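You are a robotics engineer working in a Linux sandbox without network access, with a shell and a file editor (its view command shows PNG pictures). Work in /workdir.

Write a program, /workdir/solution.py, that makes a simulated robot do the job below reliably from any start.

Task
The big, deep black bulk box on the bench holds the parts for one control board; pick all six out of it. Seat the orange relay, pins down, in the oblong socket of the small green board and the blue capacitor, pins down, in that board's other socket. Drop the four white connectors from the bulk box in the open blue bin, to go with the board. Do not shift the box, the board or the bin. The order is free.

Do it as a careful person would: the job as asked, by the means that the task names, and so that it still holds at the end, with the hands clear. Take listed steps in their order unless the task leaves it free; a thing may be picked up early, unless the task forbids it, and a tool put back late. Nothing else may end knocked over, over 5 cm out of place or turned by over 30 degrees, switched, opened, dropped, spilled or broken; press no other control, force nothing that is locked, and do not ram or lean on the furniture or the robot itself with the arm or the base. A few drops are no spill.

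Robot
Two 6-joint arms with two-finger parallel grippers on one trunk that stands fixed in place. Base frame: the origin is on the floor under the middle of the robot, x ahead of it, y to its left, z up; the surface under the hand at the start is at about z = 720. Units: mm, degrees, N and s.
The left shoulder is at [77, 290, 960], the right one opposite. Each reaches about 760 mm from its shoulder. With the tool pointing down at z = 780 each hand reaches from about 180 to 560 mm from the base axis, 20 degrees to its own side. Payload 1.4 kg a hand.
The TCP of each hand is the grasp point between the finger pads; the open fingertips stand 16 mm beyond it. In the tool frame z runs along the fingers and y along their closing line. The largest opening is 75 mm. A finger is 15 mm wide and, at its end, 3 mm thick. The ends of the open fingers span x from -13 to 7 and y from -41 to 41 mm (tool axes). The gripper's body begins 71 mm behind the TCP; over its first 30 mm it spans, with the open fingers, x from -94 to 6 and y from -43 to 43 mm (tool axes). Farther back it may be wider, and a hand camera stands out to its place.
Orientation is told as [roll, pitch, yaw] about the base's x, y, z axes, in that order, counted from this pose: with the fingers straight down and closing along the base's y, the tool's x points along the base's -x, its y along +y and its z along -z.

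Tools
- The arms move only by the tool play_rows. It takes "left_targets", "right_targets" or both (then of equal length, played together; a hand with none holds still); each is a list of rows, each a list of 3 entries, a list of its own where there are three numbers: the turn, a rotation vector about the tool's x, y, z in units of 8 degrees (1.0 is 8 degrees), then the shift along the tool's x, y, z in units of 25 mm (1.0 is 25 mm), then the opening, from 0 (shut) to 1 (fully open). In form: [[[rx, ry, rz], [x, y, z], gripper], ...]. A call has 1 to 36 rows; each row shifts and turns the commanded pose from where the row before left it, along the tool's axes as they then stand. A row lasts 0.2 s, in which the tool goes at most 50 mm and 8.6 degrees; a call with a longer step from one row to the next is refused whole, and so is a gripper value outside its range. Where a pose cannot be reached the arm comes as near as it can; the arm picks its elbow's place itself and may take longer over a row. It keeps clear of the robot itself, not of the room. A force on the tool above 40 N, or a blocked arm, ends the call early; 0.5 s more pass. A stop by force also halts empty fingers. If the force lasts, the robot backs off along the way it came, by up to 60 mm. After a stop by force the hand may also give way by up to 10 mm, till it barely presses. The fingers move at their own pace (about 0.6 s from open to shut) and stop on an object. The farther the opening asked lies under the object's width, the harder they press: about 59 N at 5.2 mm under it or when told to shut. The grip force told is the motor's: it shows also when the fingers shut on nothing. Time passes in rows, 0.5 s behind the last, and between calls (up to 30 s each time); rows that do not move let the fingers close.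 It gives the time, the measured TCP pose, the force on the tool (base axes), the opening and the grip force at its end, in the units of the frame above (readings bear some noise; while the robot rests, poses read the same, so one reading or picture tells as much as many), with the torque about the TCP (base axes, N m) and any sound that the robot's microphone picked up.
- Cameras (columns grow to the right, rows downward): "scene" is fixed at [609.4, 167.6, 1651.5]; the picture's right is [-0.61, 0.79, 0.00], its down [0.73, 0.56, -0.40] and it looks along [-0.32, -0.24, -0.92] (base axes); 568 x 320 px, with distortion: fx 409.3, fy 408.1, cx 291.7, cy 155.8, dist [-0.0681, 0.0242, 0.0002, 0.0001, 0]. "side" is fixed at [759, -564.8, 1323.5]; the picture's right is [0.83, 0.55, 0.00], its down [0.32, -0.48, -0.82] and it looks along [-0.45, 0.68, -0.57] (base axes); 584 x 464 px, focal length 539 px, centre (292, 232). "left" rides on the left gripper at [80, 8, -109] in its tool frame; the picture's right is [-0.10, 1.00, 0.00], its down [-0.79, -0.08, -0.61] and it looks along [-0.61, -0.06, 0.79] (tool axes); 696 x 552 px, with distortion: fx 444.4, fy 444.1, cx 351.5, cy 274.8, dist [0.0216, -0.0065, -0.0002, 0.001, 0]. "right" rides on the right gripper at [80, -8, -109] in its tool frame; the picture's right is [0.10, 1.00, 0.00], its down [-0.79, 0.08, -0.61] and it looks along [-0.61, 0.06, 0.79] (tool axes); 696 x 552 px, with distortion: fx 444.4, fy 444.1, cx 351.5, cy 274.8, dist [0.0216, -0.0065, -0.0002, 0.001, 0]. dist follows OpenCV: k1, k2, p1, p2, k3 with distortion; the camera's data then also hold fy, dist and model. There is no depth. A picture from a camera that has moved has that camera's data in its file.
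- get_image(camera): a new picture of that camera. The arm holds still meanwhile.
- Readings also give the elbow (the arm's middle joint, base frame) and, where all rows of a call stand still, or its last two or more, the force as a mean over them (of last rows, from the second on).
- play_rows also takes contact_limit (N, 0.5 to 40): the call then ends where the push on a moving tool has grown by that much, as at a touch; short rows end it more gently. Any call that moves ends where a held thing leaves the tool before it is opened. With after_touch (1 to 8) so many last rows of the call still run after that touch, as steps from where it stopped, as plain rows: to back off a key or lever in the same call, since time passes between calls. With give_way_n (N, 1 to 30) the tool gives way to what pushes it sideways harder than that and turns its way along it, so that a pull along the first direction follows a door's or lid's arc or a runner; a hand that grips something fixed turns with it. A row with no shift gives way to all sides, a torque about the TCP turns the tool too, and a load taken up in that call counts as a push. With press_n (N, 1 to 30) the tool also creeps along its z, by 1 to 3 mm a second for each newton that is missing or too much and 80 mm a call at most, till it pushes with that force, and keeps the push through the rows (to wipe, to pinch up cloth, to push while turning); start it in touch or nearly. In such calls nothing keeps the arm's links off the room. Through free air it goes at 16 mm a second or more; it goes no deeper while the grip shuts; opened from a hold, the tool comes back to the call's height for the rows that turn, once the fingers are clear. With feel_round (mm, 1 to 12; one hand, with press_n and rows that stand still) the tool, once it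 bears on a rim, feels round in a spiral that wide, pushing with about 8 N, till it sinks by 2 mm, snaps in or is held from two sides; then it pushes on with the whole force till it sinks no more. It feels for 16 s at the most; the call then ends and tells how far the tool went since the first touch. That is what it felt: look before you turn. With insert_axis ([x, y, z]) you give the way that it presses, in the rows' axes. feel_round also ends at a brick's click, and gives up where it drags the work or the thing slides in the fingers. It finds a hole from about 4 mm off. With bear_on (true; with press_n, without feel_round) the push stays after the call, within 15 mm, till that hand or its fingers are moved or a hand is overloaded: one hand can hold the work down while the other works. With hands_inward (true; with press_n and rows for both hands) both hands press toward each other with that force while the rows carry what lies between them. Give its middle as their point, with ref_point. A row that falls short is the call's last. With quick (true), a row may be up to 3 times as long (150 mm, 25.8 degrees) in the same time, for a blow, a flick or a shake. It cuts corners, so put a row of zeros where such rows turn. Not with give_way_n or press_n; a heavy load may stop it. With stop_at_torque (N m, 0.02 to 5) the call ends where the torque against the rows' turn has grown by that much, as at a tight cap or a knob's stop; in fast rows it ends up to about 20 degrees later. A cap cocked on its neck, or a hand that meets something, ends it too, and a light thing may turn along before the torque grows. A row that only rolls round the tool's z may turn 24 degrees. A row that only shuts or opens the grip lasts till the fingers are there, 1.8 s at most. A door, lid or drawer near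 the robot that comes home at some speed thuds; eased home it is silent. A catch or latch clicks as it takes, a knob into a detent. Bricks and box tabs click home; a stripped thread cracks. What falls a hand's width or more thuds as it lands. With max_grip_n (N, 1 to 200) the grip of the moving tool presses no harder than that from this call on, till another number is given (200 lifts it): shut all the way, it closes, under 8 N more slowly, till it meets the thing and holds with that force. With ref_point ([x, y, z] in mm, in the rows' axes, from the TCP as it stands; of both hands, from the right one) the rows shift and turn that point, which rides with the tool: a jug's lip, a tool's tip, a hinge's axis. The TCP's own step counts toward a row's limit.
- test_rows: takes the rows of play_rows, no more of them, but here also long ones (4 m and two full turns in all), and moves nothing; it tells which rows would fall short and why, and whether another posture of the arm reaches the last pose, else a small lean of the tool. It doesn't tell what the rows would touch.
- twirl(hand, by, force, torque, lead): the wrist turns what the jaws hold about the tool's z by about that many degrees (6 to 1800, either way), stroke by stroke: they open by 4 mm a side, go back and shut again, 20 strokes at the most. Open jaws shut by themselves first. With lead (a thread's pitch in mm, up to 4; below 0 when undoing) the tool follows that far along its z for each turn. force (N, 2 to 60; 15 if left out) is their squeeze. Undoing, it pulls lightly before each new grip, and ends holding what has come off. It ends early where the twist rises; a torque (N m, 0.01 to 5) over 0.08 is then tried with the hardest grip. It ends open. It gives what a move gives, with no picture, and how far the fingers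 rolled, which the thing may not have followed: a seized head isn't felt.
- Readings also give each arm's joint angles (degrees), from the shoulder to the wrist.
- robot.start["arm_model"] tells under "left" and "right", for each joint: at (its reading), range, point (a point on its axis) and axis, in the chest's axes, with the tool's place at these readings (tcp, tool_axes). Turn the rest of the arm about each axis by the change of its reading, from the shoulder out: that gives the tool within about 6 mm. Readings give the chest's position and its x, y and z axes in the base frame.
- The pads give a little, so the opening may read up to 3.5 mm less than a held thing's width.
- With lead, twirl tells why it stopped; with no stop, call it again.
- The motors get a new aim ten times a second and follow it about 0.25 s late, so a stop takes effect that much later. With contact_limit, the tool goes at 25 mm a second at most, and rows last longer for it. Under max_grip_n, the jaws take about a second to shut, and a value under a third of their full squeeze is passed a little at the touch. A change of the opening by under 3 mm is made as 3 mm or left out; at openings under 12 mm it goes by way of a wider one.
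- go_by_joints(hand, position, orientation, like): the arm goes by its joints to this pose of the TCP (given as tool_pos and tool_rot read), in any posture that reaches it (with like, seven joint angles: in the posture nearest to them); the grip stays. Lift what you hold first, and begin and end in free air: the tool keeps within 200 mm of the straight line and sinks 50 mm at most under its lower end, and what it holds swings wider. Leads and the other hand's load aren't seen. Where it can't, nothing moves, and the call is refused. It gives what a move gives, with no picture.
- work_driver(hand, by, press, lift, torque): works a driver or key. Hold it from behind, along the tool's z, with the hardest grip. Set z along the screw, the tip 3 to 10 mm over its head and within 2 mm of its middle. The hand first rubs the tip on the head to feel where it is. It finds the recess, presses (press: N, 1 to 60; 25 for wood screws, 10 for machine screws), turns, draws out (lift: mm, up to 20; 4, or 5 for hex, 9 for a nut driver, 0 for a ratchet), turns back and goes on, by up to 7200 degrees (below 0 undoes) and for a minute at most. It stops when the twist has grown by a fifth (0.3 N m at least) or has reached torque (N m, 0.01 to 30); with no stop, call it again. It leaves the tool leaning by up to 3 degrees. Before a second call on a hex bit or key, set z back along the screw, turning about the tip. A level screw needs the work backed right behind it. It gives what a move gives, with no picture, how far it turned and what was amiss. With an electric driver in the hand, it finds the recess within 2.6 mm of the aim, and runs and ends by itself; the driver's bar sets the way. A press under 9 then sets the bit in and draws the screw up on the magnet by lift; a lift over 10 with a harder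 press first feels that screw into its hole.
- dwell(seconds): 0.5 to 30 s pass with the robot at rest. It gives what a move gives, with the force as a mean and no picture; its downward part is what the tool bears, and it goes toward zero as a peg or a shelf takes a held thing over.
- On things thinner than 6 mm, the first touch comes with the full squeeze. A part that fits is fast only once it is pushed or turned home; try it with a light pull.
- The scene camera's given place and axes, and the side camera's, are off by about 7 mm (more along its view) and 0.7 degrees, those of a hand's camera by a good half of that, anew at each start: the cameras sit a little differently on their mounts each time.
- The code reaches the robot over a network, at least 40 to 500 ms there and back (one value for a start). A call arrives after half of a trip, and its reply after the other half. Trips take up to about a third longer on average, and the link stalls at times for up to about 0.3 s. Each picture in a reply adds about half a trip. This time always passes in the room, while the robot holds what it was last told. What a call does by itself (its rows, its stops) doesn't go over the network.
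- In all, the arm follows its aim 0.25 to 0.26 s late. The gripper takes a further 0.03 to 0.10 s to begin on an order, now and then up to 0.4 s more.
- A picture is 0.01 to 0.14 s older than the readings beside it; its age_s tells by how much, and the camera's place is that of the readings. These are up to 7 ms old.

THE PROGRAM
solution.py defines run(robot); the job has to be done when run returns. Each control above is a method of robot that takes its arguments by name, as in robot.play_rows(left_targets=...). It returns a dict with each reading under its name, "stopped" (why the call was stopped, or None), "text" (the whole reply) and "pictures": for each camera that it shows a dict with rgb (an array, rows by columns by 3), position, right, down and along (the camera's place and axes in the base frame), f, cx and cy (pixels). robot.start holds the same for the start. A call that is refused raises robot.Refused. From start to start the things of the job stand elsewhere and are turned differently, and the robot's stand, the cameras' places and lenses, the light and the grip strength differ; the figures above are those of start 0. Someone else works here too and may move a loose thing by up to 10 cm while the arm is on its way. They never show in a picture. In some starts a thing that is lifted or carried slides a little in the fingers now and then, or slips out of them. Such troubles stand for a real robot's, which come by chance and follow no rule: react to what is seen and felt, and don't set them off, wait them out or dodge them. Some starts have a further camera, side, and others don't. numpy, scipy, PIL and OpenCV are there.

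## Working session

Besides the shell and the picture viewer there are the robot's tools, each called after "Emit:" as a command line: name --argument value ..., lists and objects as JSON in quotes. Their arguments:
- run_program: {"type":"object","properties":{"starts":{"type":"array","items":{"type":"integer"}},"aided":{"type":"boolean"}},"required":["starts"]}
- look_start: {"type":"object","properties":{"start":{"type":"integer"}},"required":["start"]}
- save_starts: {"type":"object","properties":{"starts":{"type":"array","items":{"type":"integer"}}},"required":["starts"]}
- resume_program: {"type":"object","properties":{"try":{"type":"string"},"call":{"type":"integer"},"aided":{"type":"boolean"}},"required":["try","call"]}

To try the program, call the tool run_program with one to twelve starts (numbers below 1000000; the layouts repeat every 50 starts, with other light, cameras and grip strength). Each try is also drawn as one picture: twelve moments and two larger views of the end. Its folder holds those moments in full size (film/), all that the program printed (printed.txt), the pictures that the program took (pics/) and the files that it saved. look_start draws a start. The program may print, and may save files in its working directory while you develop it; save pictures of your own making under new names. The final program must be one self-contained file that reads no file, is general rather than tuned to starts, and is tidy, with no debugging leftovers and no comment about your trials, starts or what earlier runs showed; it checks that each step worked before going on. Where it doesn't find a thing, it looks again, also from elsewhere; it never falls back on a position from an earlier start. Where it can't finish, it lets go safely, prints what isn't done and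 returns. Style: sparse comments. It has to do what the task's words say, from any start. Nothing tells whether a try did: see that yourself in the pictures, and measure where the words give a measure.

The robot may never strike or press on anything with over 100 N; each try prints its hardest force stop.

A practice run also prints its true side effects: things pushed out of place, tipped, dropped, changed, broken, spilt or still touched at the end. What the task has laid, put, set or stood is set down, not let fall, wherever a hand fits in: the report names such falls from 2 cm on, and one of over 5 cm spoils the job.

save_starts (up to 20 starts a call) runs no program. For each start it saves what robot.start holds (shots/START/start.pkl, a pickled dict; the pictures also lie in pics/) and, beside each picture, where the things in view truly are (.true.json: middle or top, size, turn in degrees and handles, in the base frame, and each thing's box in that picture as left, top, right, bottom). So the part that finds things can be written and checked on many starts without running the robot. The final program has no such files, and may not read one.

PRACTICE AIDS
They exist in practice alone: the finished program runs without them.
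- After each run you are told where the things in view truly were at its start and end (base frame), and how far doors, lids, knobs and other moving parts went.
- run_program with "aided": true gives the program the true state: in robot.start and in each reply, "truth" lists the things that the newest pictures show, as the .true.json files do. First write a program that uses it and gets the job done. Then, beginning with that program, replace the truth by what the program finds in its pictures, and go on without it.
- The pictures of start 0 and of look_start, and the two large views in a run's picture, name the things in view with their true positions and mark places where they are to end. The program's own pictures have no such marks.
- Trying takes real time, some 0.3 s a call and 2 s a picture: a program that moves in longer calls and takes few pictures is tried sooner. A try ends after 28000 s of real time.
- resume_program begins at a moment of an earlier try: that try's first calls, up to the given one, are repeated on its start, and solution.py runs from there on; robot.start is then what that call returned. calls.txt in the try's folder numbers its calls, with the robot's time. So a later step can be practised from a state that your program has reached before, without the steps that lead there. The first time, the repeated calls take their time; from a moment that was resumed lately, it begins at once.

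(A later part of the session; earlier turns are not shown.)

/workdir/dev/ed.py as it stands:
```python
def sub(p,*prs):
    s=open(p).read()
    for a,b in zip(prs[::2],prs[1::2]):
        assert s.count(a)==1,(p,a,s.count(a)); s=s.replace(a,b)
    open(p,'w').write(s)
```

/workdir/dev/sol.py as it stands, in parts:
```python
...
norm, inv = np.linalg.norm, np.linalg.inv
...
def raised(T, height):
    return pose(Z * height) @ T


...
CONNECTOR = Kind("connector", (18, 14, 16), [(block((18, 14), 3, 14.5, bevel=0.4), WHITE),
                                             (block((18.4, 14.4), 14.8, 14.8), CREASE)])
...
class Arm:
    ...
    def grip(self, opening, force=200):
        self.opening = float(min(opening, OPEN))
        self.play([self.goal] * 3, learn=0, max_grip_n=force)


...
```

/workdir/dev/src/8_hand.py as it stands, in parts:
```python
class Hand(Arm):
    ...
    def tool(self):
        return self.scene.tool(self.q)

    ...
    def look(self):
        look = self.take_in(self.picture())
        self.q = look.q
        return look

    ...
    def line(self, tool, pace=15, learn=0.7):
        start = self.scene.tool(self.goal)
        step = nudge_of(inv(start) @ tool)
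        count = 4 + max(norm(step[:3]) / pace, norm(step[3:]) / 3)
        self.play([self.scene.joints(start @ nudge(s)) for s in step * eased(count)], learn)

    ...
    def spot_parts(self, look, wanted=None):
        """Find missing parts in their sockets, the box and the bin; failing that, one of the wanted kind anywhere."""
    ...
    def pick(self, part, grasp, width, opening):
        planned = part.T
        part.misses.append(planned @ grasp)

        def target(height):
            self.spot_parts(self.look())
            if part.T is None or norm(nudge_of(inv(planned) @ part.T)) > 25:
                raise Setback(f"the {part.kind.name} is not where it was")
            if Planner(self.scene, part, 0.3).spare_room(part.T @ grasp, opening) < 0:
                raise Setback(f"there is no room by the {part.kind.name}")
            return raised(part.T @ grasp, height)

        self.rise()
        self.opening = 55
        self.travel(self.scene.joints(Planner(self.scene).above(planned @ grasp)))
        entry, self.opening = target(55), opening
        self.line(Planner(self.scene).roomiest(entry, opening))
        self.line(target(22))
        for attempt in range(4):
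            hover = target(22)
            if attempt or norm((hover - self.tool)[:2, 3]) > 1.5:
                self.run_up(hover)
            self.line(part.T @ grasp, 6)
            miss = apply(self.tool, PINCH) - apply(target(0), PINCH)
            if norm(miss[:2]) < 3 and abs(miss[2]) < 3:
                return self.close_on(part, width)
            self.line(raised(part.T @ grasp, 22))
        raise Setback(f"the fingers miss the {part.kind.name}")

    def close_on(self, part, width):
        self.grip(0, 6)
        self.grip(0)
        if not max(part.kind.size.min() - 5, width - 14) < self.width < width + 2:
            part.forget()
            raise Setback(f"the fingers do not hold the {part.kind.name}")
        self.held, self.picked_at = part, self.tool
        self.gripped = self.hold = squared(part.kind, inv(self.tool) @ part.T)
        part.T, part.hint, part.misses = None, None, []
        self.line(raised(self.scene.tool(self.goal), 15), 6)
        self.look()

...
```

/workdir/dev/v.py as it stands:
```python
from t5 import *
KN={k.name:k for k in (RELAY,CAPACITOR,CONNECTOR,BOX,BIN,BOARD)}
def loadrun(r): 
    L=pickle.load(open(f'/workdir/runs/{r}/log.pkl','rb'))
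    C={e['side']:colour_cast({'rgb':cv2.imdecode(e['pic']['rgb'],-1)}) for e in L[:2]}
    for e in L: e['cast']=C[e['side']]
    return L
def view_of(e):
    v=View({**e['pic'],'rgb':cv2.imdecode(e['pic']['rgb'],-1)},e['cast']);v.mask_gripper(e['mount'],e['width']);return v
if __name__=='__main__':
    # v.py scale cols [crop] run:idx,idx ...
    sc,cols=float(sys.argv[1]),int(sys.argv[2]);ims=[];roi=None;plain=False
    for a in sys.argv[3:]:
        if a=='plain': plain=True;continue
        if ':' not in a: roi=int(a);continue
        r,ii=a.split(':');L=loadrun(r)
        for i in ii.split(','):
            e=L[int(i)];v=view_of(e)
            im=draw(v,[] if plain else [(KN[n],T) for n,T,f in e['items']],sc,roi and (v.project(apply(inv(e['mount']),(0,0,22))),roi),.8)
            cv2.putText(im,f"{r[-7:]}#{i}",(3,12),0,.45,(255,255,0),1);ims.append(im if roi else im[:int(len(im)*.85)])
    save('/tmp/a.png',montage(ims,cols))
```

Emit:
run_program --starts '[1,30,12]' --aided true

```text
start 1: the program ran to its end; ended at 632 s after 367 calls; force stops 1, the hardest at 40 N; side effects: none; picture: runs/035_start1/film.png
truly, at the start (base frame, mm): orange relay middle [360.0, 55.0, 736.0], turned -90.0 degrees; green board relay socket top [375.0, -125.0, 728.0], turned -15.0 degrees; blue capacitor middle [420.0, 55.0, 738.0], turned -90.0 degrees; green board capacitor socket top [433.0, -141.0, 728.0], turned -15.0 degrees; white connector middle [420.0, 150.0, 732.0], turned -70.0 degrees; blue parts bin middle [595.0, -40.0, 745.0], turned -90.0 degrees; white connector middle [425.0, 110.0, 732.0], turned -20.0 degrees; white connector middle [365.0, 150.0, 732.0], turned -90.0 degrees; white connector middle [360.0, 110.0,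 732.0], turned -45.0 degrees; green control board middle [406.0, -146.0, 727.0], turned -15.0 degrees; black bulk box middle [380.0, 110.0, 762.0], turned 0.0 degrees; sponge middle [580.0, -210.0, 736.0]; board brush middle [560.0, 130.0, 736.0], turned 0.0 degrees; parts scale tare button middle [554.0, 235.0, 739.0], slid to -0.0 (shut 0.0, open 2.0); flux remover spray button middle [670.0, 135.0, 862.0], slid to -0.0 (shut 0.0, open 3.0); job card middle [400.0, 450.0, 720.0], turned -90.0 degrees
truly, at the end (base frame, mm): orange relay middle [360.0, 57.0, 736.0], turned -90.0 degrees; green board relay socket top [375.0, -125.0, 728.0], turned -15.0 degrees; blue capacitor middle [420.0, 57.0, 738.0], turned -90.0 degrees; green board capacitor socket top [433.0, -141.0, 728.0], turned -15.0 degrees; white connector middle [366.0, 87.0, 732.0], turned -164.0 degrees; blue parts bin middle [595.0, -40.0, 745.0], turned -90.0 degrees; white connector middle [379.0, 134.0, 732.0], turned -19.0 degrees; white connector middle [330.0, 135.0, 732.0], turned -109.0 degrees; white connector middle [328.0, 91.0, 732.0], turned 40.0 degrees; black bulk box middle [381.0, 112.0, 762.0], turned 0.0 degrees; board brush middle [560.0, 130.0, 736.0], turned 0.0 degrees; parts scale tare button middle [554.0, 235.0, 739.0], slid to -0.0 (shut 0.0, open 2.0); green control board middle [406.0, -146.0, 727.0], turned -15.0 degrees; flux remover can middle [670.0, 135.0, 785.0], turned -90.0 degrees; flux remover spray button middle [670.0, 135.0, 862.0], slid to -0.0 (shut 0.0, open 3.0); blue wiping cloth middle [482.0, -592.0, 801.0], its own corners [[359.0, -466.0, 801.0], [355.0, -705.0, 802.0], [596.0, -712.0, 801.0], [601.0, -473.0, 801.0]], 100% lying open
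truly, parts that move: parts scale tare button slides from 0 (shut) to 2 (open) mm: -0 at the start, -0 to -0 on the way, -0 at the end; flux remover spray button slides from 0 (shut) to 3 (open) mm: -0 at the start, -0 to -0 on the way, -0 at the end; top cabinet drawer slides from 0 (shut) to 420 (open) mm: 0 at the start, 0 to 0 on the way, 0 at the end
[30] OK (24, 0, 1) l con up1 w14 gap11 roll24 lean8 [-1.2  0.9  1.5] 14.9 0 380 110 0
[48] REPLY stopped in row 4 (right hand): the force on the tool passed its limit at 40 N (the readings are from after the stop); the commanded pose is now the measured one []
[48] Setback: stopped in row 4 (right hand): the force on the tool passed its limit at 40 N (the readings are from after the stop); the commanded pose is now the measured one
[62] FAIL (24, 0, 0) r con up1 w18 gap11 roll24 lean-0 [ 0.3  1.7  2.6] 17.2 tilts [ 0  0  0  0] box [ 380  110    0]
[87] OK (0, 36, 0) r con up1 w23 gap11 roll0 lean16 [ 0.1  0.2  0.1] 21.4 0 380 113 0
[114] OK (0, 36, 1) r con up1 w22 gap11 roll0 lean16 [-0.4 -1.4  1.4] 20.5 0 380 113 0
[141] OK (18, 18, 0) l con up1 w21 gap11 roll-18 lean-0 [-0.3  0.3  0.2] 17.5 0 380 113 0
[167] OK (24, 18, 1) l con up1 w19 gap11 roll24 lean0 [-0.7 -0.7 -0.7] 14.5 0 381 113 0
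[193] OK (12, 36, 0) l con up1 w23 gap11 roll-12 lean-0 [-0.2 -0.5 -0.9] 21.4 0 381 113 0
[205] Setback: the connector is not where it was
[208] FAIL (12, 36, 1) r con up1 w22 gap11 roll-12 lean8 None 33.0 tilts [ 0  0  0  0] box [ 381  113    0]
[234] OK (24, 0, 1) l con up1 w14 gap11 roll-24 lean8 [-1.8 -0.1 -0.4] 14.9 0 381 112 0
[260] OK (24, 0, 0) l con up1 w18 gap11 roll-24 lean-0 [ 0.5  0.3  0.2] 18.5 0 381 112 0
[286] OK (0, 36, 0) l con up1 w23 gap11 roll-0 lean0 [-1.7  0.2  0.4] 21.4 0 381 112 0
[312] OK (0, 36, 1) l con up1 w22 gap11 roll-0 lean0 [-2.3  0.9  0.4] 20.5 0 381 112 0
[340] OK (24, 18, 0) r con up1 w21 gap11 roll-24 lean24 [-1.4 -1.0  0.1] 17.5 0 381 112 0
[367] OK (18, 36, 1) l con up1 w22 gap11 roll-18 lean0 [ 0.1 -0.3 -0.2] 12.9 0 381 112 0
[367] real 949 cpu 72 sim 631 pics 140

start 30: the program ran to its end; ended at 628 s after 359 calls; force stops 0; side effects: none; picture: runs/035_start30/film.png
truly, at the start (base frame, mm): orange relay middle [310.0, 55.0, 736.0], turned -90.0 degrees; green board relay socket top [341.0, -175.0, 728.0], turned 30.0 degrees; blue capacitor middle [370.0, 55.0, 738.0], turned -90.0 degrees; green board capacitor socket top [392.0, -145.0, 728.0], turned 30.0 degrees; white connector middle [370.0, 150.0, 732.0], turned -70.0 degrees; blue parts bin middle [545.0, -40.0, 745.0], turned -90.0 degrees; white connector middle [375.0, 110.0, 732.0], turned -20.0 degrees; white connector middle [315.0, 150.0, 732.0], turned -90.0 degrees; white connector middle [310.0, 110.0, 732.0], turned -45.0 degrees; black bulk box middle [330.0, 110.0, 762.0], turned 0.0 degrees; green control board middle [377.0, -168.0, 727.0], turned 30.0 degrees; board brush middle [510.0, 130.0, 736.0], turned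 0.0 degrees; flux remover spray button middle [620.0, 135.0, 862.0], slid to -0.0 (shut 0.0, open 3.0); sponge middle [530.0, -210.0, 736.0]; flux remover can middle [620.0, 135.0, 785.0], turned -90.0 degrees; parts scale middle [590.0, 290.0, 729.0], turned -90.0 degrees
truly, at the end (base frame, mm): orange relay middle [310.0, 55.0, 736.0], turned -90.0 degrees; green board relay socket top [341.0, -175.0, 728.0], turned 30.0 degrees; blue capacitor middle [370.0, 55.0, 738.0], turned -90.0 degrees; green board capacitor socket top [392.0, -145.0, 728.0], turned 30.0 degrees; white connector middle [322.0, 141.0, 732.0], turned 136.0 degrees; blue parts bin middle [545.0, -40.0, 745.0], turned -90.0 degrees; white connector middle [356.0, 94.0, 732.0], turned 51.0 degrees; white connector middle [275.0, 88.0, 732.0], turned -140.0 degrees; white connector middle [277.0, 133.0, 732.0], turned -151.0 degrees; black bulk box middle [330.0, 110.0, 762.0], turned 0.0 degrees; board brush middle [510.0, 130.0, 736.0], turned 0.0 degrees; flux remover can middle [620.0, 135.0, 785.0], turned -90.0 degrees; green control board middle [377.0, -168.0, 727.0], turned 30.0 degrees; blue wiping cloth middle [432.0, -592.0, 801.0], its own corners [[309.0, -466.0, 801.0], [305.0, -705.0, 802.0], [546.0, -712.0, 801.0], [551.0, -473.0, 801.0]], 100% lying open; flux remover spray button middle [620.0, 135.0, 862.0], slid to -0.0 (shut 0.0, open 3.0); parts scale middle [590.0, 290.0, 729.0], turned -90.0 degrees
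truly, parts that move: flux remover spray button slides from 0 (shut) to 3 (open) mm: -0 at the start, -0 to -0 on the way, -0 at the end; top cabinet drawer slides from 0 (shut) to 420 (open) mm: 0 at the start, 0 to 0 on the way, 0 at the end; parts scale tare button slides from 0 (shut) to 2 (open) mm: -0 at the start, -0 to -0 on the way, -0 at the end
[33] OK (24, 0, 1) l con up1 w14 gap11 roll-24 lean8 [-1.5 -1.4  0.2] 13.7 0 330 110 0
[59] OK (24, 0, 0) l con up1 w18 gap11 roll24 lean0 [-2.4  0.1  0.0] 18.7 0 330 110 0
[85] OK (0, 36, 0) l con up1 w23 gap11 roll-0 lean0 [-0.0  2.1 -0.3] 21.4 0 330 110 0
[111] OK (0, 36, 1) l con up1 w22 gap11 roll0 lean-0 [-0.9 -1.2 -0.4] 20.6 0 330 110 0
[137] OK (18, 18, 0) l con up1 w21 gap11 roll-18 lean-0 [-1.3 -0.6  0.1] 17.4 0 330 110 0
[167] OK (24, 18, 1) r con up1 w19 gap11 roll-24 lean8 [-2.1 -0.0 -0.1] 14.7 0 330 110 0
[195] OK (12, 36, 0) l con up1 w23 gap11 roll-12 lean0 [-0.2 -0.0  0.9] 21.4 0 330 110 0
[207] REPLY stopped in row 1 (left hand): the held thing left the tool; the commanded pose is now the measured one []
[207] Setback: stopped in row 1 (left hand): the held thing left the tool; the commanded pose is now the measured one
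[211] FAIL (12, 36, 1) l con up1 w22 gap11 roll-12 lean-0 [ 0.7  0.2  0.3] 14.7 tilts [ 0  0  0  0] box [ 330  110    0]
[237] OK (24, 0, 1) l con up1 w14 gap11 roll-24 lean-0 [-1.4  0.0  1.8] 14.7 0 330 110 0
[264] OK (24, 0, 0) l con up1 w18 gap11 roll-24 lean-0 [-1.3  1.6  0.5] 18.5 0 330 110 0
[292] OK (0, 36, 0) r con up1 w23 gap11 roll-0 lean-10 [-0.7 -0.6  2.0] 21.4 0 330 110 0
[303] Setback: the connector is not where it was
[306] FAIL (0, 36, 1) r con up1 w22 gap11 roll0 lean24 None 33.0 tilts [ 0  0  0  0] box [ 330  110    0]
[332] OK (24, 18, 0) r con up1 w21 gap11 roll24 lean0 [-2.4 -0.3 -0.7] 18.5 0 330 110 0
[359] OK (18, 36, 1) l con up1 w22 gap11 roll-18 lean-0 [-0.4  1.1  0.2] 14.3 0 330 110 0
[359] real 952 cpu 58 sim 627 pics 136

start 12: the program ran to its end; ended at 636 s after 352 calls; force stops 0; side effects: none; picture: runs/035_start12/film.png
truly, at the start (base frame, mm): orange relay middle [360.0, 55.0, 736.0], turned -90.0 degrees; green board relay socket top [322.0, -170.0, 728.0], turned 39.0 degrees; blue capacitor middle [420.0, 55.0, 738.0], turned -90.0 degrees; green board capacitor socket top [369.0, -132.0, 728.0], turned 39.0 degrees; white connector middle [420.0, 150.0, 732.0], turned -70.0 degrees; blue parts bin middle [595.0, -40.0, 745.0], turned -90.0 degrees; white connector middle [425.0, 110.0, 732.0], turned -20.0 degrees; white connector middle [365.0, 150.0, 732.0], turned -90.0 degrees; white connector middle [360.0, 110.0, 732.0], turned -45.0 degrees; black bulk box middle [380.0, 110.0, 762.0], turned 0.0 degrees; green control board middle [357.0, -157.0, 727.0], turned 39.0 degrees; board brush middle [560.0, 130.0, 736.0], turned 0.0 degrees; parts scale tare button middle [554.0, 235.0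, 739.0], slid to -0.0 (shut 0.0, open 2.0); sponge middle [580.0, -210.0, 736.0]; flux remover spray button middle [670.0, 135.0, 862.0], slid to -0.0 (shut 0.0, open 3.0); flux remover can middle [670.0, 135.0, 785.0], turned -90.0 degrees
truly, at the end (base frame, mm): orange relay middle [368.0, 61.0, 736.0], turned -90.0 degrees; green board relay socket top [322.0, -170.0, 728.0], turned 39.0 degrees; blue capacitor middle [428.0, 61.0, 738.0], turned -90.0 degrees; green board capacitor socket top [369.0, -132.0, 728.0], turned 39.0 degrees; white connector middle [329.0, 93.0, 732.0], turned 147.0 degrees; blue parts bin middle [595.0, -40.0, 745.0], turned -90.0 degrees; white connector middle [397.0, 120.0, 731.0], turned -90.0 degrees; white connector middle [335.0, 142.0, 732.0], turned 180.0 degrees; white connector middle [334.0, 44.0, 732.0], turned -95.0 degrees; black bulk box middle [388.0, 117.0, 762.0], turned 0.0 degrees; board brush middle [560.0, 130.0, 736.0], turned 0.0 degrees; parts scale tare button middle [554.0, 235.0, 739.0], slid to -0.0 (shut 0.0, open 2.0); flux remover spray button middle [670.0, 135.0, 862.0], slid to -0.0 (shut 0.0, open 3.0); flux remover can middle [670.0, 135.0, 785.0], turned -90.0 degrees; green control board middle [357.0, -157.0, 727.0], turned 39.0 degrees; blue wiping cloth middle [482.0, -592.0, 801.0], its own corners [[359.0, -466.0, 801.0], [355.0, -705.0, 802.0], [596.0, -712.0, 801.0], [601.0, -473.0, 801.0]], 100% lying open
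truly, parts that move: parts scale tare button slides from 0 (shut) to 2 (open) mm: -0 at the start, -0 to -0 on the way, -0 at the end; flux remover spray button slides from 0 (shut) to 3 (open) mm: -0 at the start, -0 to -0 on the way, -0 at the end; top cabinet drawer slides from 0 (shut) to 420 (open) mm: 0 at the start, 0 to 0 on the way, 0 at the end
[32] OK (24, 0, 1) r con up1 w14 gap11 roll-24 lean8 [-0.1 -0.4  1.5] 14.4 0 380 110 0
[58] OK (24, 0, 0) r con up1 w18 gap11 roll24 lean8 [ 0.2 -1.3  0.7] 17.5 0 380 111 0
[88] OK (0, 36, 0) l con up1 w23 gap11 roll-0 lean-0 [-1.7  0.6  0.0] 21.7 0 380 111 0
[100] Setback: the connector is not where it was
[103] FAIL (0, 36, 1) r con up1 w22 gap11 roll0 lean16 None 33.1 tilts [ 0  0  0  0] box [ 380  111    0]
[128] OK (18, 18, 0) r con up1 w21 gap11 roll18 lean-10 [-0.1 -0.6  0.9] 17.1 0 380 112 0
[154] OK (24, 18, 1) r con up1 w19 gap11 roll24 lean16 [-0.7  0.3  0.1] 13.3 0 382 114 0
[182] OK (12, 36, 0) l con up1 w23 gap11 roll12 lean-0 [-0.8  0.1  0.1] 22.4 0 382 114 0
[202] Setback: the fingers do not hold the connector
[206] FAIL (12, 36, 1) r con up1 w22 gap11 roll-12 lean8 [-0.4 -1.2  0.6] 0.0 tilts [ 0  0  0  0] box [ 382  114    0]
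[222] REPLY stopped in row 5 (right hand): the held thing left the tool; the commanded pose is now the measured one []
[222] Setback: stopped in row 5 (right hand): the held thing left the tool; the commanded pose is now the measured one
[226] FAIL (24, 0, 1) r con up1 w14 gap11 roll-24 lean16 [ 1.0  0.8  2.7] 0.0 tilts [  0  90   0   0] box [ 382  114    0]
[253] OK (24, 0, 0) l con up1 w18 gap11 roll-24 lean0 [ 1.1  0.8  0.7] 18.6 90 382 114 0
[280] OK (0, 36, 0) r con up1 w23 gap11 roll-0 lean-10 [-0.9  0.9  0.4] 21.3 90 382 114 0
[307] OK (0, 36, 1) r con up1 w22 gap11 roll-0 lean-0 [-1.6 -0.4 -1.1] 13.7 90 382 114 0
[333] OK (24, 18, 0) r con up1 w22 gap11 roll-24 lean8 [-2.2 -0.3 -0.0] 17.1 90 388 117 0
[348] Setback: the fingers do not hold the connector
[352] FAIL (18, 36, 1) l con up1 w22 gap11 roll18 lean-0 [-1.9 -0.6 -1.1] 0.8 tilts [  0  90   0   0] box [ 388  117    0]
[352] real 964 cpu 75 sim 636 pics 131
```

```bash
cd /workdir/dev; cat lg.sh; bash lg.sh 035_start1 36 52 | cut -c1-190; echo; bash lg.sh 035_start12 311 333 | cut -c1-190
```

```text
# lg.sh run from to [grep]
awk -v a=$2 -v b=$3 '{n=substr($1,2)+0; if(n>=a&&n<=b)print}' /workdir/runs/$1/log.txt | grep -E "${4:-.}" | sed 's/ droop \[[^]]*\]//; s/ dq \[[^]]*\]//' | tr -s ' ' | cut -c1-230
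[36 69s] plan r connector [ 425.8 146.8 732.3] up 1.0 cost inf
[36 69s] plan r connector [ 431.3 107.1 732.3] up 1.0 cost 17.1
[36 69s] plan r connector [ 371.1 146.7 732.3] up 1.0 cost 16.8
[36 69s] plan r connector [ 333.3 82.1 732.3] up 1.0 cost inf
[36 69s] pick r con up1 w18 gap11 roll24 lean-0
[36 69s] look#13 r [ 308.6 26.0 971.7] box:98/70/0 rel*:100/100/1 cap*:99/100/1 con*:98/100/0 con*:97/100/0 con*:98/100/0 con*:99/100/0
[37 74s] move r 10 err [ 3.5 2.5 4.4] F [-3.7, -2.5, 1.5]
[38 74s] look#14 r [ 373.6 143.5 864.1] rel:100/65/4 cap:100/100/4 con:96/71/3 con:97/100/2 con:98/100/1 con:97/52/1 con*:100/37/0
[39 76s] move r 7 err [-5.5 -4.7 -6.2] F [-2.3, -4.0, 1.2]
[40 76s] look#15 r [ 371.0 138.4 793.6] rel:99/73/14 cap:99/98/3 con:95/62/4 con:97/26/0 con:93/100/1 con:93/100/1 con*:81/58/0
[41 79s] move r 6 err [-2.9 -2.4 -2.9] F [-4.8, -5.5, 1.9]
[42 79s] look#16 r [ 371.6 143.2 763.9] rel:100/51/1 cap:100/21/0 con:94/91/1 con:92/92/0 con:86/100/1 con*:69/66/0 con*:4/58/0
[43 82s] move r 7 err [ 1.0 2.1 1.1] F [-0.3, -1.1, 1.8]
[44 84s] move r 7 err [ 0.3 1.5 2.6] F [0.6, 0.3, 0.9]
[45 84s] look#17 r [ 375.4 147.7 747.2] rel:99/33/2 con:94/96/1 con:89/90/1 con:79/100/1 con*:97/35/0 con*:15/100/0 con*:62/70/0 con*:13/68/0
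[46 87s] move r 3 err [-0.1 1.2 0.9] F [-1.6, -3.4, 1.7]
[47 88s] move r 3 err [ 0.3 1.0 3.6] F [-3.1, -4.2, 3.1]
[48 90s] REPLY stopped in row 4 (right hand): the force on the tool passed its limit at 40 N (the readings are from after the stop); the commanded pose is now the measured one []
[48 90s] Setback: stopped in row 4 (right hand): the force on the tool passed its limit at 40 N (the readings are from after the stop); the commanded pose is now the measured one
[48 90s] closed r con up1 w18 gap11 roll24 lean-0 miss [ 0.3 1.7 2.6] width 17.2
[49 92s] move r 10 err [-0.1 -0.8 -5.0] F [0.9, 0.6, -3.0]
[50 92s] look#18 r [ 375.9 146.2 852.8] rel:100/64/2 cap:100/100/3 con:97/100/1 con:98/100/0 con:97/72/0 hold 92/52 w17.2 [-0.9 0.0 19.6] d[ 0.0 0.0 0.0 0.0 0.0 0.0]
[51 96s] move r 11 err [-0.1 2.2 5.2] F [2.2, 2.3, 0.8]
[52 96s] look#19 r [ 340.3 136.7 862.0] rel:100/57/1 cap:97/100/3 con:96/100/1 con:96/64/1 con:97/100/0 box:94/34/1 hold 91/52 w17.2 [-0.9 0.0 19.6] d[ 0.0 0.0 0.0 0.0 0.0 0.0]

[311 565s] move r 10 err [-0.1 0.5 0.3] F [0.2, -0.4, 1.7]
[312 565s] look#116 r [ 368.6 84.5 858.5] rel:100/100/4 cap:100/70/2 con:85/100/0 con:80/100/1 con:80/100/0 con:98/100/0 box:98/26/1 con*:68/34/0 con*:5/95/0
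[313 568s] move r 7 err [-0.4 -0.4 1.0] F [0.2, 0.4, 2.4]
[314 568s] look#117 r [ 368.2 84.9 801.7] rel:99/100/1 cap:99/100/0 con:81/83/1 con:75/100/1 con:77/87/0 con:96/100/0 con*:19/76/0 con*:19/100/0 con*:15/94/0 con*:0/37/0
[315 570s] move r 6 err [-0.8 -0.4 0.6] F [-1.1, -0.6, 2.2]
[316 570s] look#118 r [ 367.7 85.1 768.2] rel:99/100/3 cap:99/100/1 con:78/100/0 con:65/100/1 con:95/98/0 con*:24/70/0 con*:22/90/0 con*:5/36/1
[317 573s] move r 7 err [ 0.5 -2.8 0.0] F [-0.2, -0.6, 1.8]
[318 573s] look#119 r [ 369.6 82.6 745.7] rel:99/86/1 cap:97/100/0 con:65/100/0 con:55/100/1 con:91/94/1 con*:26/42/0 con*:26/54/0 con*:1/53/0 con*:27/40/0
[319 577s] move r 3 err [ 1.0 -2.9 -1.7] F [-1.6, -1.3, 2.3]
[320 578s] move r 3 err [ 2.8 -1.7 2.1] F [-1.9, -1.0, 2.8]
[321 580s] move r 6 err [ 1.8 -0.9 -0.8] F [-1.3, -1.4, -1.1]
[322 580s] closed r con up1 w22 gap11 roll-24 lean8 miss [-2.2 -0.3 -0.0] width 17.1
[322 580s] look#120 r [ 370.9 84.7 760.2] rel:26/100/33 rel*:12/100/2 cap:9/100/10 cap*:21/100/1 con:20/63/31 con*:35/61/16 con:23/100/35 con*:25/100/1 hold 2/54 w17.1 [-0.4 0.0 19.8] d[ 0.0
[323 583s] move r 10 err [ 0.4 -1.3 0.0] F [-0.6, -0.3, -2.8]
[324 589s] move r 18 err [-4.6 -0.1 -2.5] F [2.3, 3.6, 0.0]
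[325 589s] look#121 r [ 314.2 38.9 853.9] boa:85/54/2 con:28/100/17 con*:28/100/0 box:86/26/3 hold 1/54 w17.1 [-0.4 0.0 19.8] d[ 0.0 0.0 0.0 0.0 -0.0 0.0]
[326 592s] move r 14 err [-1.7 2.5 0.1] F [0.1, -0.6, 1.2]
[327 592s] look#122 r [ 317.1 42.9 773.9] hold 2/54 w17.1 [-0.4 0.0 19.8] d[ 0.0 0.0 0.0 0.0 -0.0 0.0]
[328 595s] move r 7 err [ 0.0 1.2 -0.4] F [0.0, 0.9, 1.7]
[329 595s] look#123 r [ 318.5 41.8 748.3] hold 0/54 w17.1 [-0.4 0.0 19.8] d[ 0.0 0.0 0.0 0.0 -0.0 0.0]
[330 597s] move r 3 err [-0.3 -0.2 -1.5] F [-2.6, -1.0, 1.3]
[331 599s] move r 7 err [ 1.7 2.8 1.6] F [-0.3, -1.0, -2.3]
[333 599s] OK (24, 18, 0) r con up1 w22 gap11 roll-24 lean8 [-2.2 -0.3 -0.0] 17.1 90 388 117 0
[333 599s] look#124 r [ 320.2 43.2 779.4] rel*:99/66/3 cap*:92/63/0 con*:90/100/0 con*:61/100/0 con*:51/91/0 con*:51/100/1
```

```bash
cd /workdir/dev; python v.py 0.8 3 035_start12:118,119,120 035_start1:16,17,18
```

```text
(no output)
```

View /tmp/a.png

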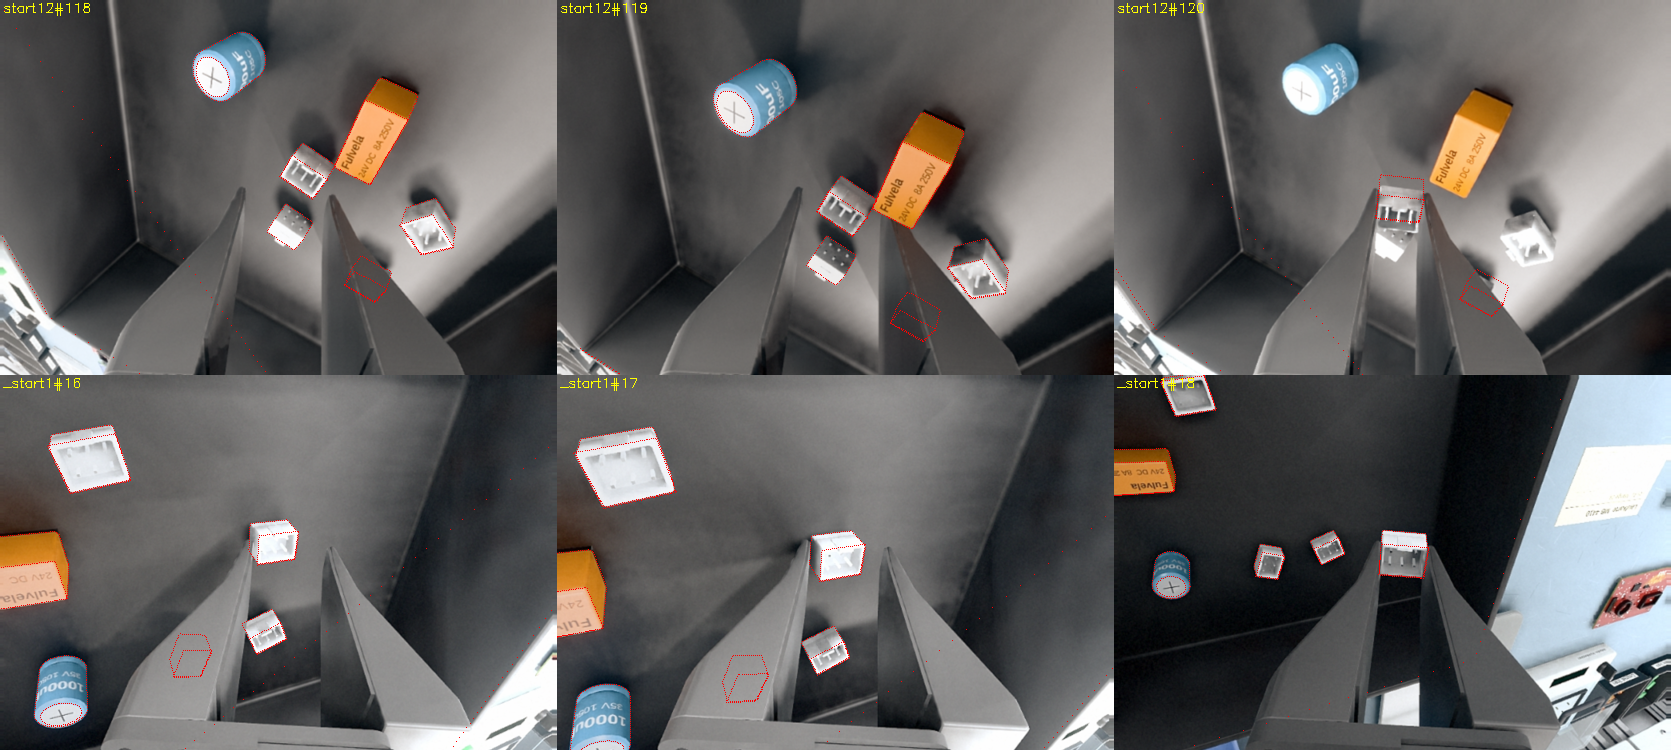

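```bash
cd /workdir/dev; bash lg.sh 035_start1 196 206 'pick|look|Set' | cut -c1-170; echo; bash lg.sh 035_start30 294 304 'pick|look|Set' | cut -c1-170; echo;  bash lg.sh 035_start12 91 101 'pick|look|Set' | cut -c1-170
```

```text
[197 345s] pick r con up1 w22 gap11 roll-12 lean8
[197 345s] look#74 r [ 303.9 20.0 954.9] rel:100/100/1 cap:97/100/2 box:99/72/2 con*:97/100/0 con*:91/100/0 con*:94/100/0 con*:98/100/0
[199 350s] look#75 r [ 435.7 103.8 860.1] rel:96/100/3 cap:94/63/2 con:88/100/2 con:74/83/2 con:89/100/1 con:82/100/2 box:100/25/3 con*:17/97/1 con*:16/97/0 con*:18/60/0
[201 353s] look#76 r [ 439.1 106.8 797.3] rel:99/100/1 cap:80/100/1 con:89/100/3 con:79/53/0 con:82/100/1 con:78/100/0 con*:14/100/0 con*:21/88/0 con*:6/40/3 con*:7/58/2
[203 357s] look#77 r [ 438.8 107.5 764.3] rel:96/75/6 cap:82/100/4 con:82/100/4 con:72/100/0 con:76/47/0 con*:32/62/0 con*:23/58/0 con*:11/51/0 con*:13/61/0
[205 360s] look#78 r [ 435.9 108.2 743.1] rel:91/63/0 cap:91/100/1 con:43/100/1 con*:41/100/5 con:71/95/0 con*:33/36/0 con*:11/69/0 con*:15/64/0 con*:32/43/0
[205 360s] Setback: the connector is not where it was

[295 517s] pick r con up1 w22 gap11 roll0 lean24
[295 517s] look#110 r [ 279.7 22.4 964.1] rel:99/100/1 cap:95/100/3 con:91/100/1 con:84/100/1 con:82/100/2 con:84/100/0 box:96/71/0
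[297 522s] look#111 r [ 352.2 129.9 859.7] con:76/70/8 con:69/33/3 con:81/100/1 con*:5/79/0 con*:4/74/0
[299 525s] look#112 r [ 350.2 126.9 795.2] rel:99/30/3 con:79/100/3 con:79/29/5 con:75/100/3 con:79/100/2 con*:5/55/0 con*:9/85/0 con*:35/32/1 con*:6/99/0
[301 528s] look#113 r [ 348.8 129.2 760.7] rel:99/60/4 con:72/100/3 con:87/93/6 con:72/100/2 con:77/100/1 con*:5/64/0 con*:10/82/0 con*:0/100/0 con*:4/58/1
[303 531s] look#114 r [ 347.3 132.0 738.9] rel:99/49/3 con:45/100/2 con*:45/100/0 con:88/100/4 con:61/91/2 con:66/72/1 con*:6/85/0 con*:3/79/0 con*:9/89/0 con*:4/97/0 con
[303 531s] Setback: the connector is not where it was

[92 166s] pick r con up1 w22 gap11 roll0 lean16
[92 166s] look#34 r [ 303.6 34.8 970.2] rel:100/100/2 cap:97/100/1 box:98/71/1 con*:96/100/0 con*:97/100/0 con*:88/100/1 con*:89/100/0
[94 170s] look#35 r [ 322.7 120.3 860.9] con:85/100/7 con*:3/98/0 con*:6/67/0
[96 173s] look#36 r [ 318.7 117.6 796.0] con:91/100/4 con:89/88/1 con:79/100/2 con:78/100/2 con*:15/100/0 con*:9/100/0
[98 176s] look#37 r [ 320.0 121.1 765.9] rel:95/29/7 con:89/62/9 con:85/100/1 con:75/100/2 con:72/100/2 con*:17/82/0 con*:16/66/0 con*:19/100/0
[100 179s] look#38 r [ 321.0 121.8 744.7] rel:97/48/0 con:90/35/1 con:84/95/0 con:41/100/2 con*:38/100/0 con:73/100/1 con*:20/100/0 con*:27/35/0 con*:17/65/0
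[100 179s] Setback: the connector is not where it was
```

```bash
cd /workdir/dev; cat v.py | head -50; python v.py 1.0 3 035_start1:78 035_start30:114 035_start12:38
```

```text
from t5 import *
KN={k.name:k for k in (RELAY,CAPACITOR,CONNECTOR,BOX,BIN,BOARD)}
def loadrun(r): 
    L=pickle.load(open(f'/workdir/runs/{r}/log.pkl','rb'))
    C={e['side']:colour_cast({'rgb':cv2.imdecode(e['pic']['rgb'],-1)}) for e in L[:2]}
    for e in L: e['cast']=C[e['side']]
    return L
def view_of(e):
    v=View({**e['pic'],'rgb':cv2.imdecode(e['pic']['rgb'],-1)},e['cast']);v.mask_gripper(e['mount'],e['width']);return v
if __name__=='__main__':
    # v.py scale cols [crop] run:idx,idx ...
    sc,cols=float(sys.argv[1]),int(sys.argv[2]);ims=[];roi=None;plain=False
    for a in sys.argv[3:]:
        if a=='plain': plain=True;continue
        if ':' not in a: roi=int(a);continue
        r,ii=a.split(':');L=loadrun(r)
        for i in ii.split(','):
            e=L[int(i)];v=view_of(e)
            im=draw(v,[] if plain else [(KN[n],T) for n,T,f in e['items']],sc,roi and (v.project(apply(inv(e['mount']),(0,0,22))),roi),.8)
            cv2.putText(im,f"{r[-7:]}#{i}",(3,12),0,.45,(255,255,0),1);ims.append(im if roi else im[:int(len(im)*.85)])
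    save('/tmp/a.png',montage(ims,cols))
```

View /tmp/a.png

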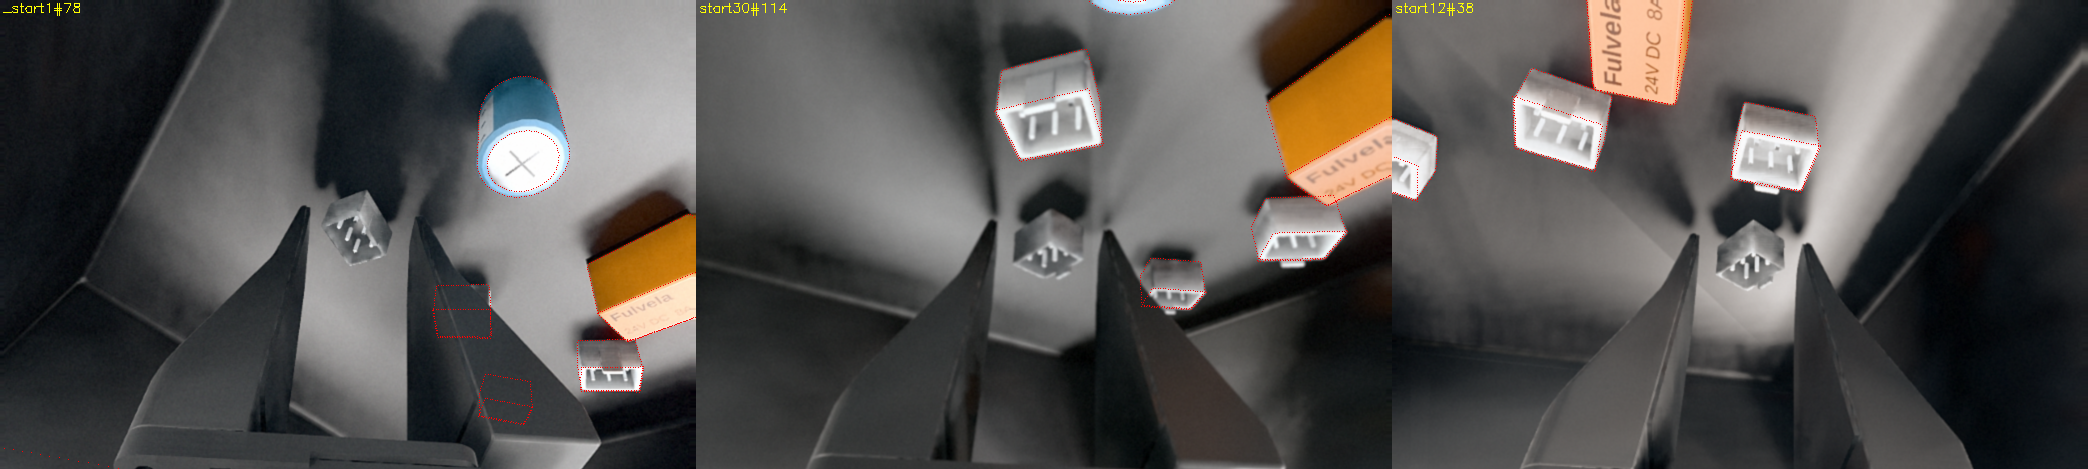

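```bash
cd /workdir/dev; python - <<'EOF'
from ed import sub
sub('src/8_hand.py','''            self.spot_parts(self.look())
            if part.T is None or norm''','''            last, look = part.T, self.look()
            if part.T is None and part.kind is CONNECTOR and not height:  # it hardly shows in the fingers' shadow
                part.T = last
            self.spot_parts(look)
            if part.T is None or norm''',
'if norm(miss[:2]) < 3 and abs(miss[2]) < 3:','if norm(miss[:2]) < 3 and -3 < miss[2] < 2 + attempt / 2:',
'''        self.grip(0, 6)
        self.grip(0)
        if not max(part.kind.size.min() - 5, width - 14) < self.width < width + 2:''',
'''        """Meet the part gently and squeeze hard only in the air, lest it be flicked away or levered against the floor."""
        self.grip(0, 6)
        self.grip(0, 20)
        if not max(part.kind.size.min() - 3, width - 14) < self.width < width + 4:''',
'''        self.line(raised(self.scene.tool(self.goal), 15), 6)
        self.look()''','''        self.line(raised(self.scene.tool(self.goal), 12), 6)
        self.grip(0)
        self.look()''')
EOF
bash build.sh dbg.py tg.py
```

```text
(no output)
```

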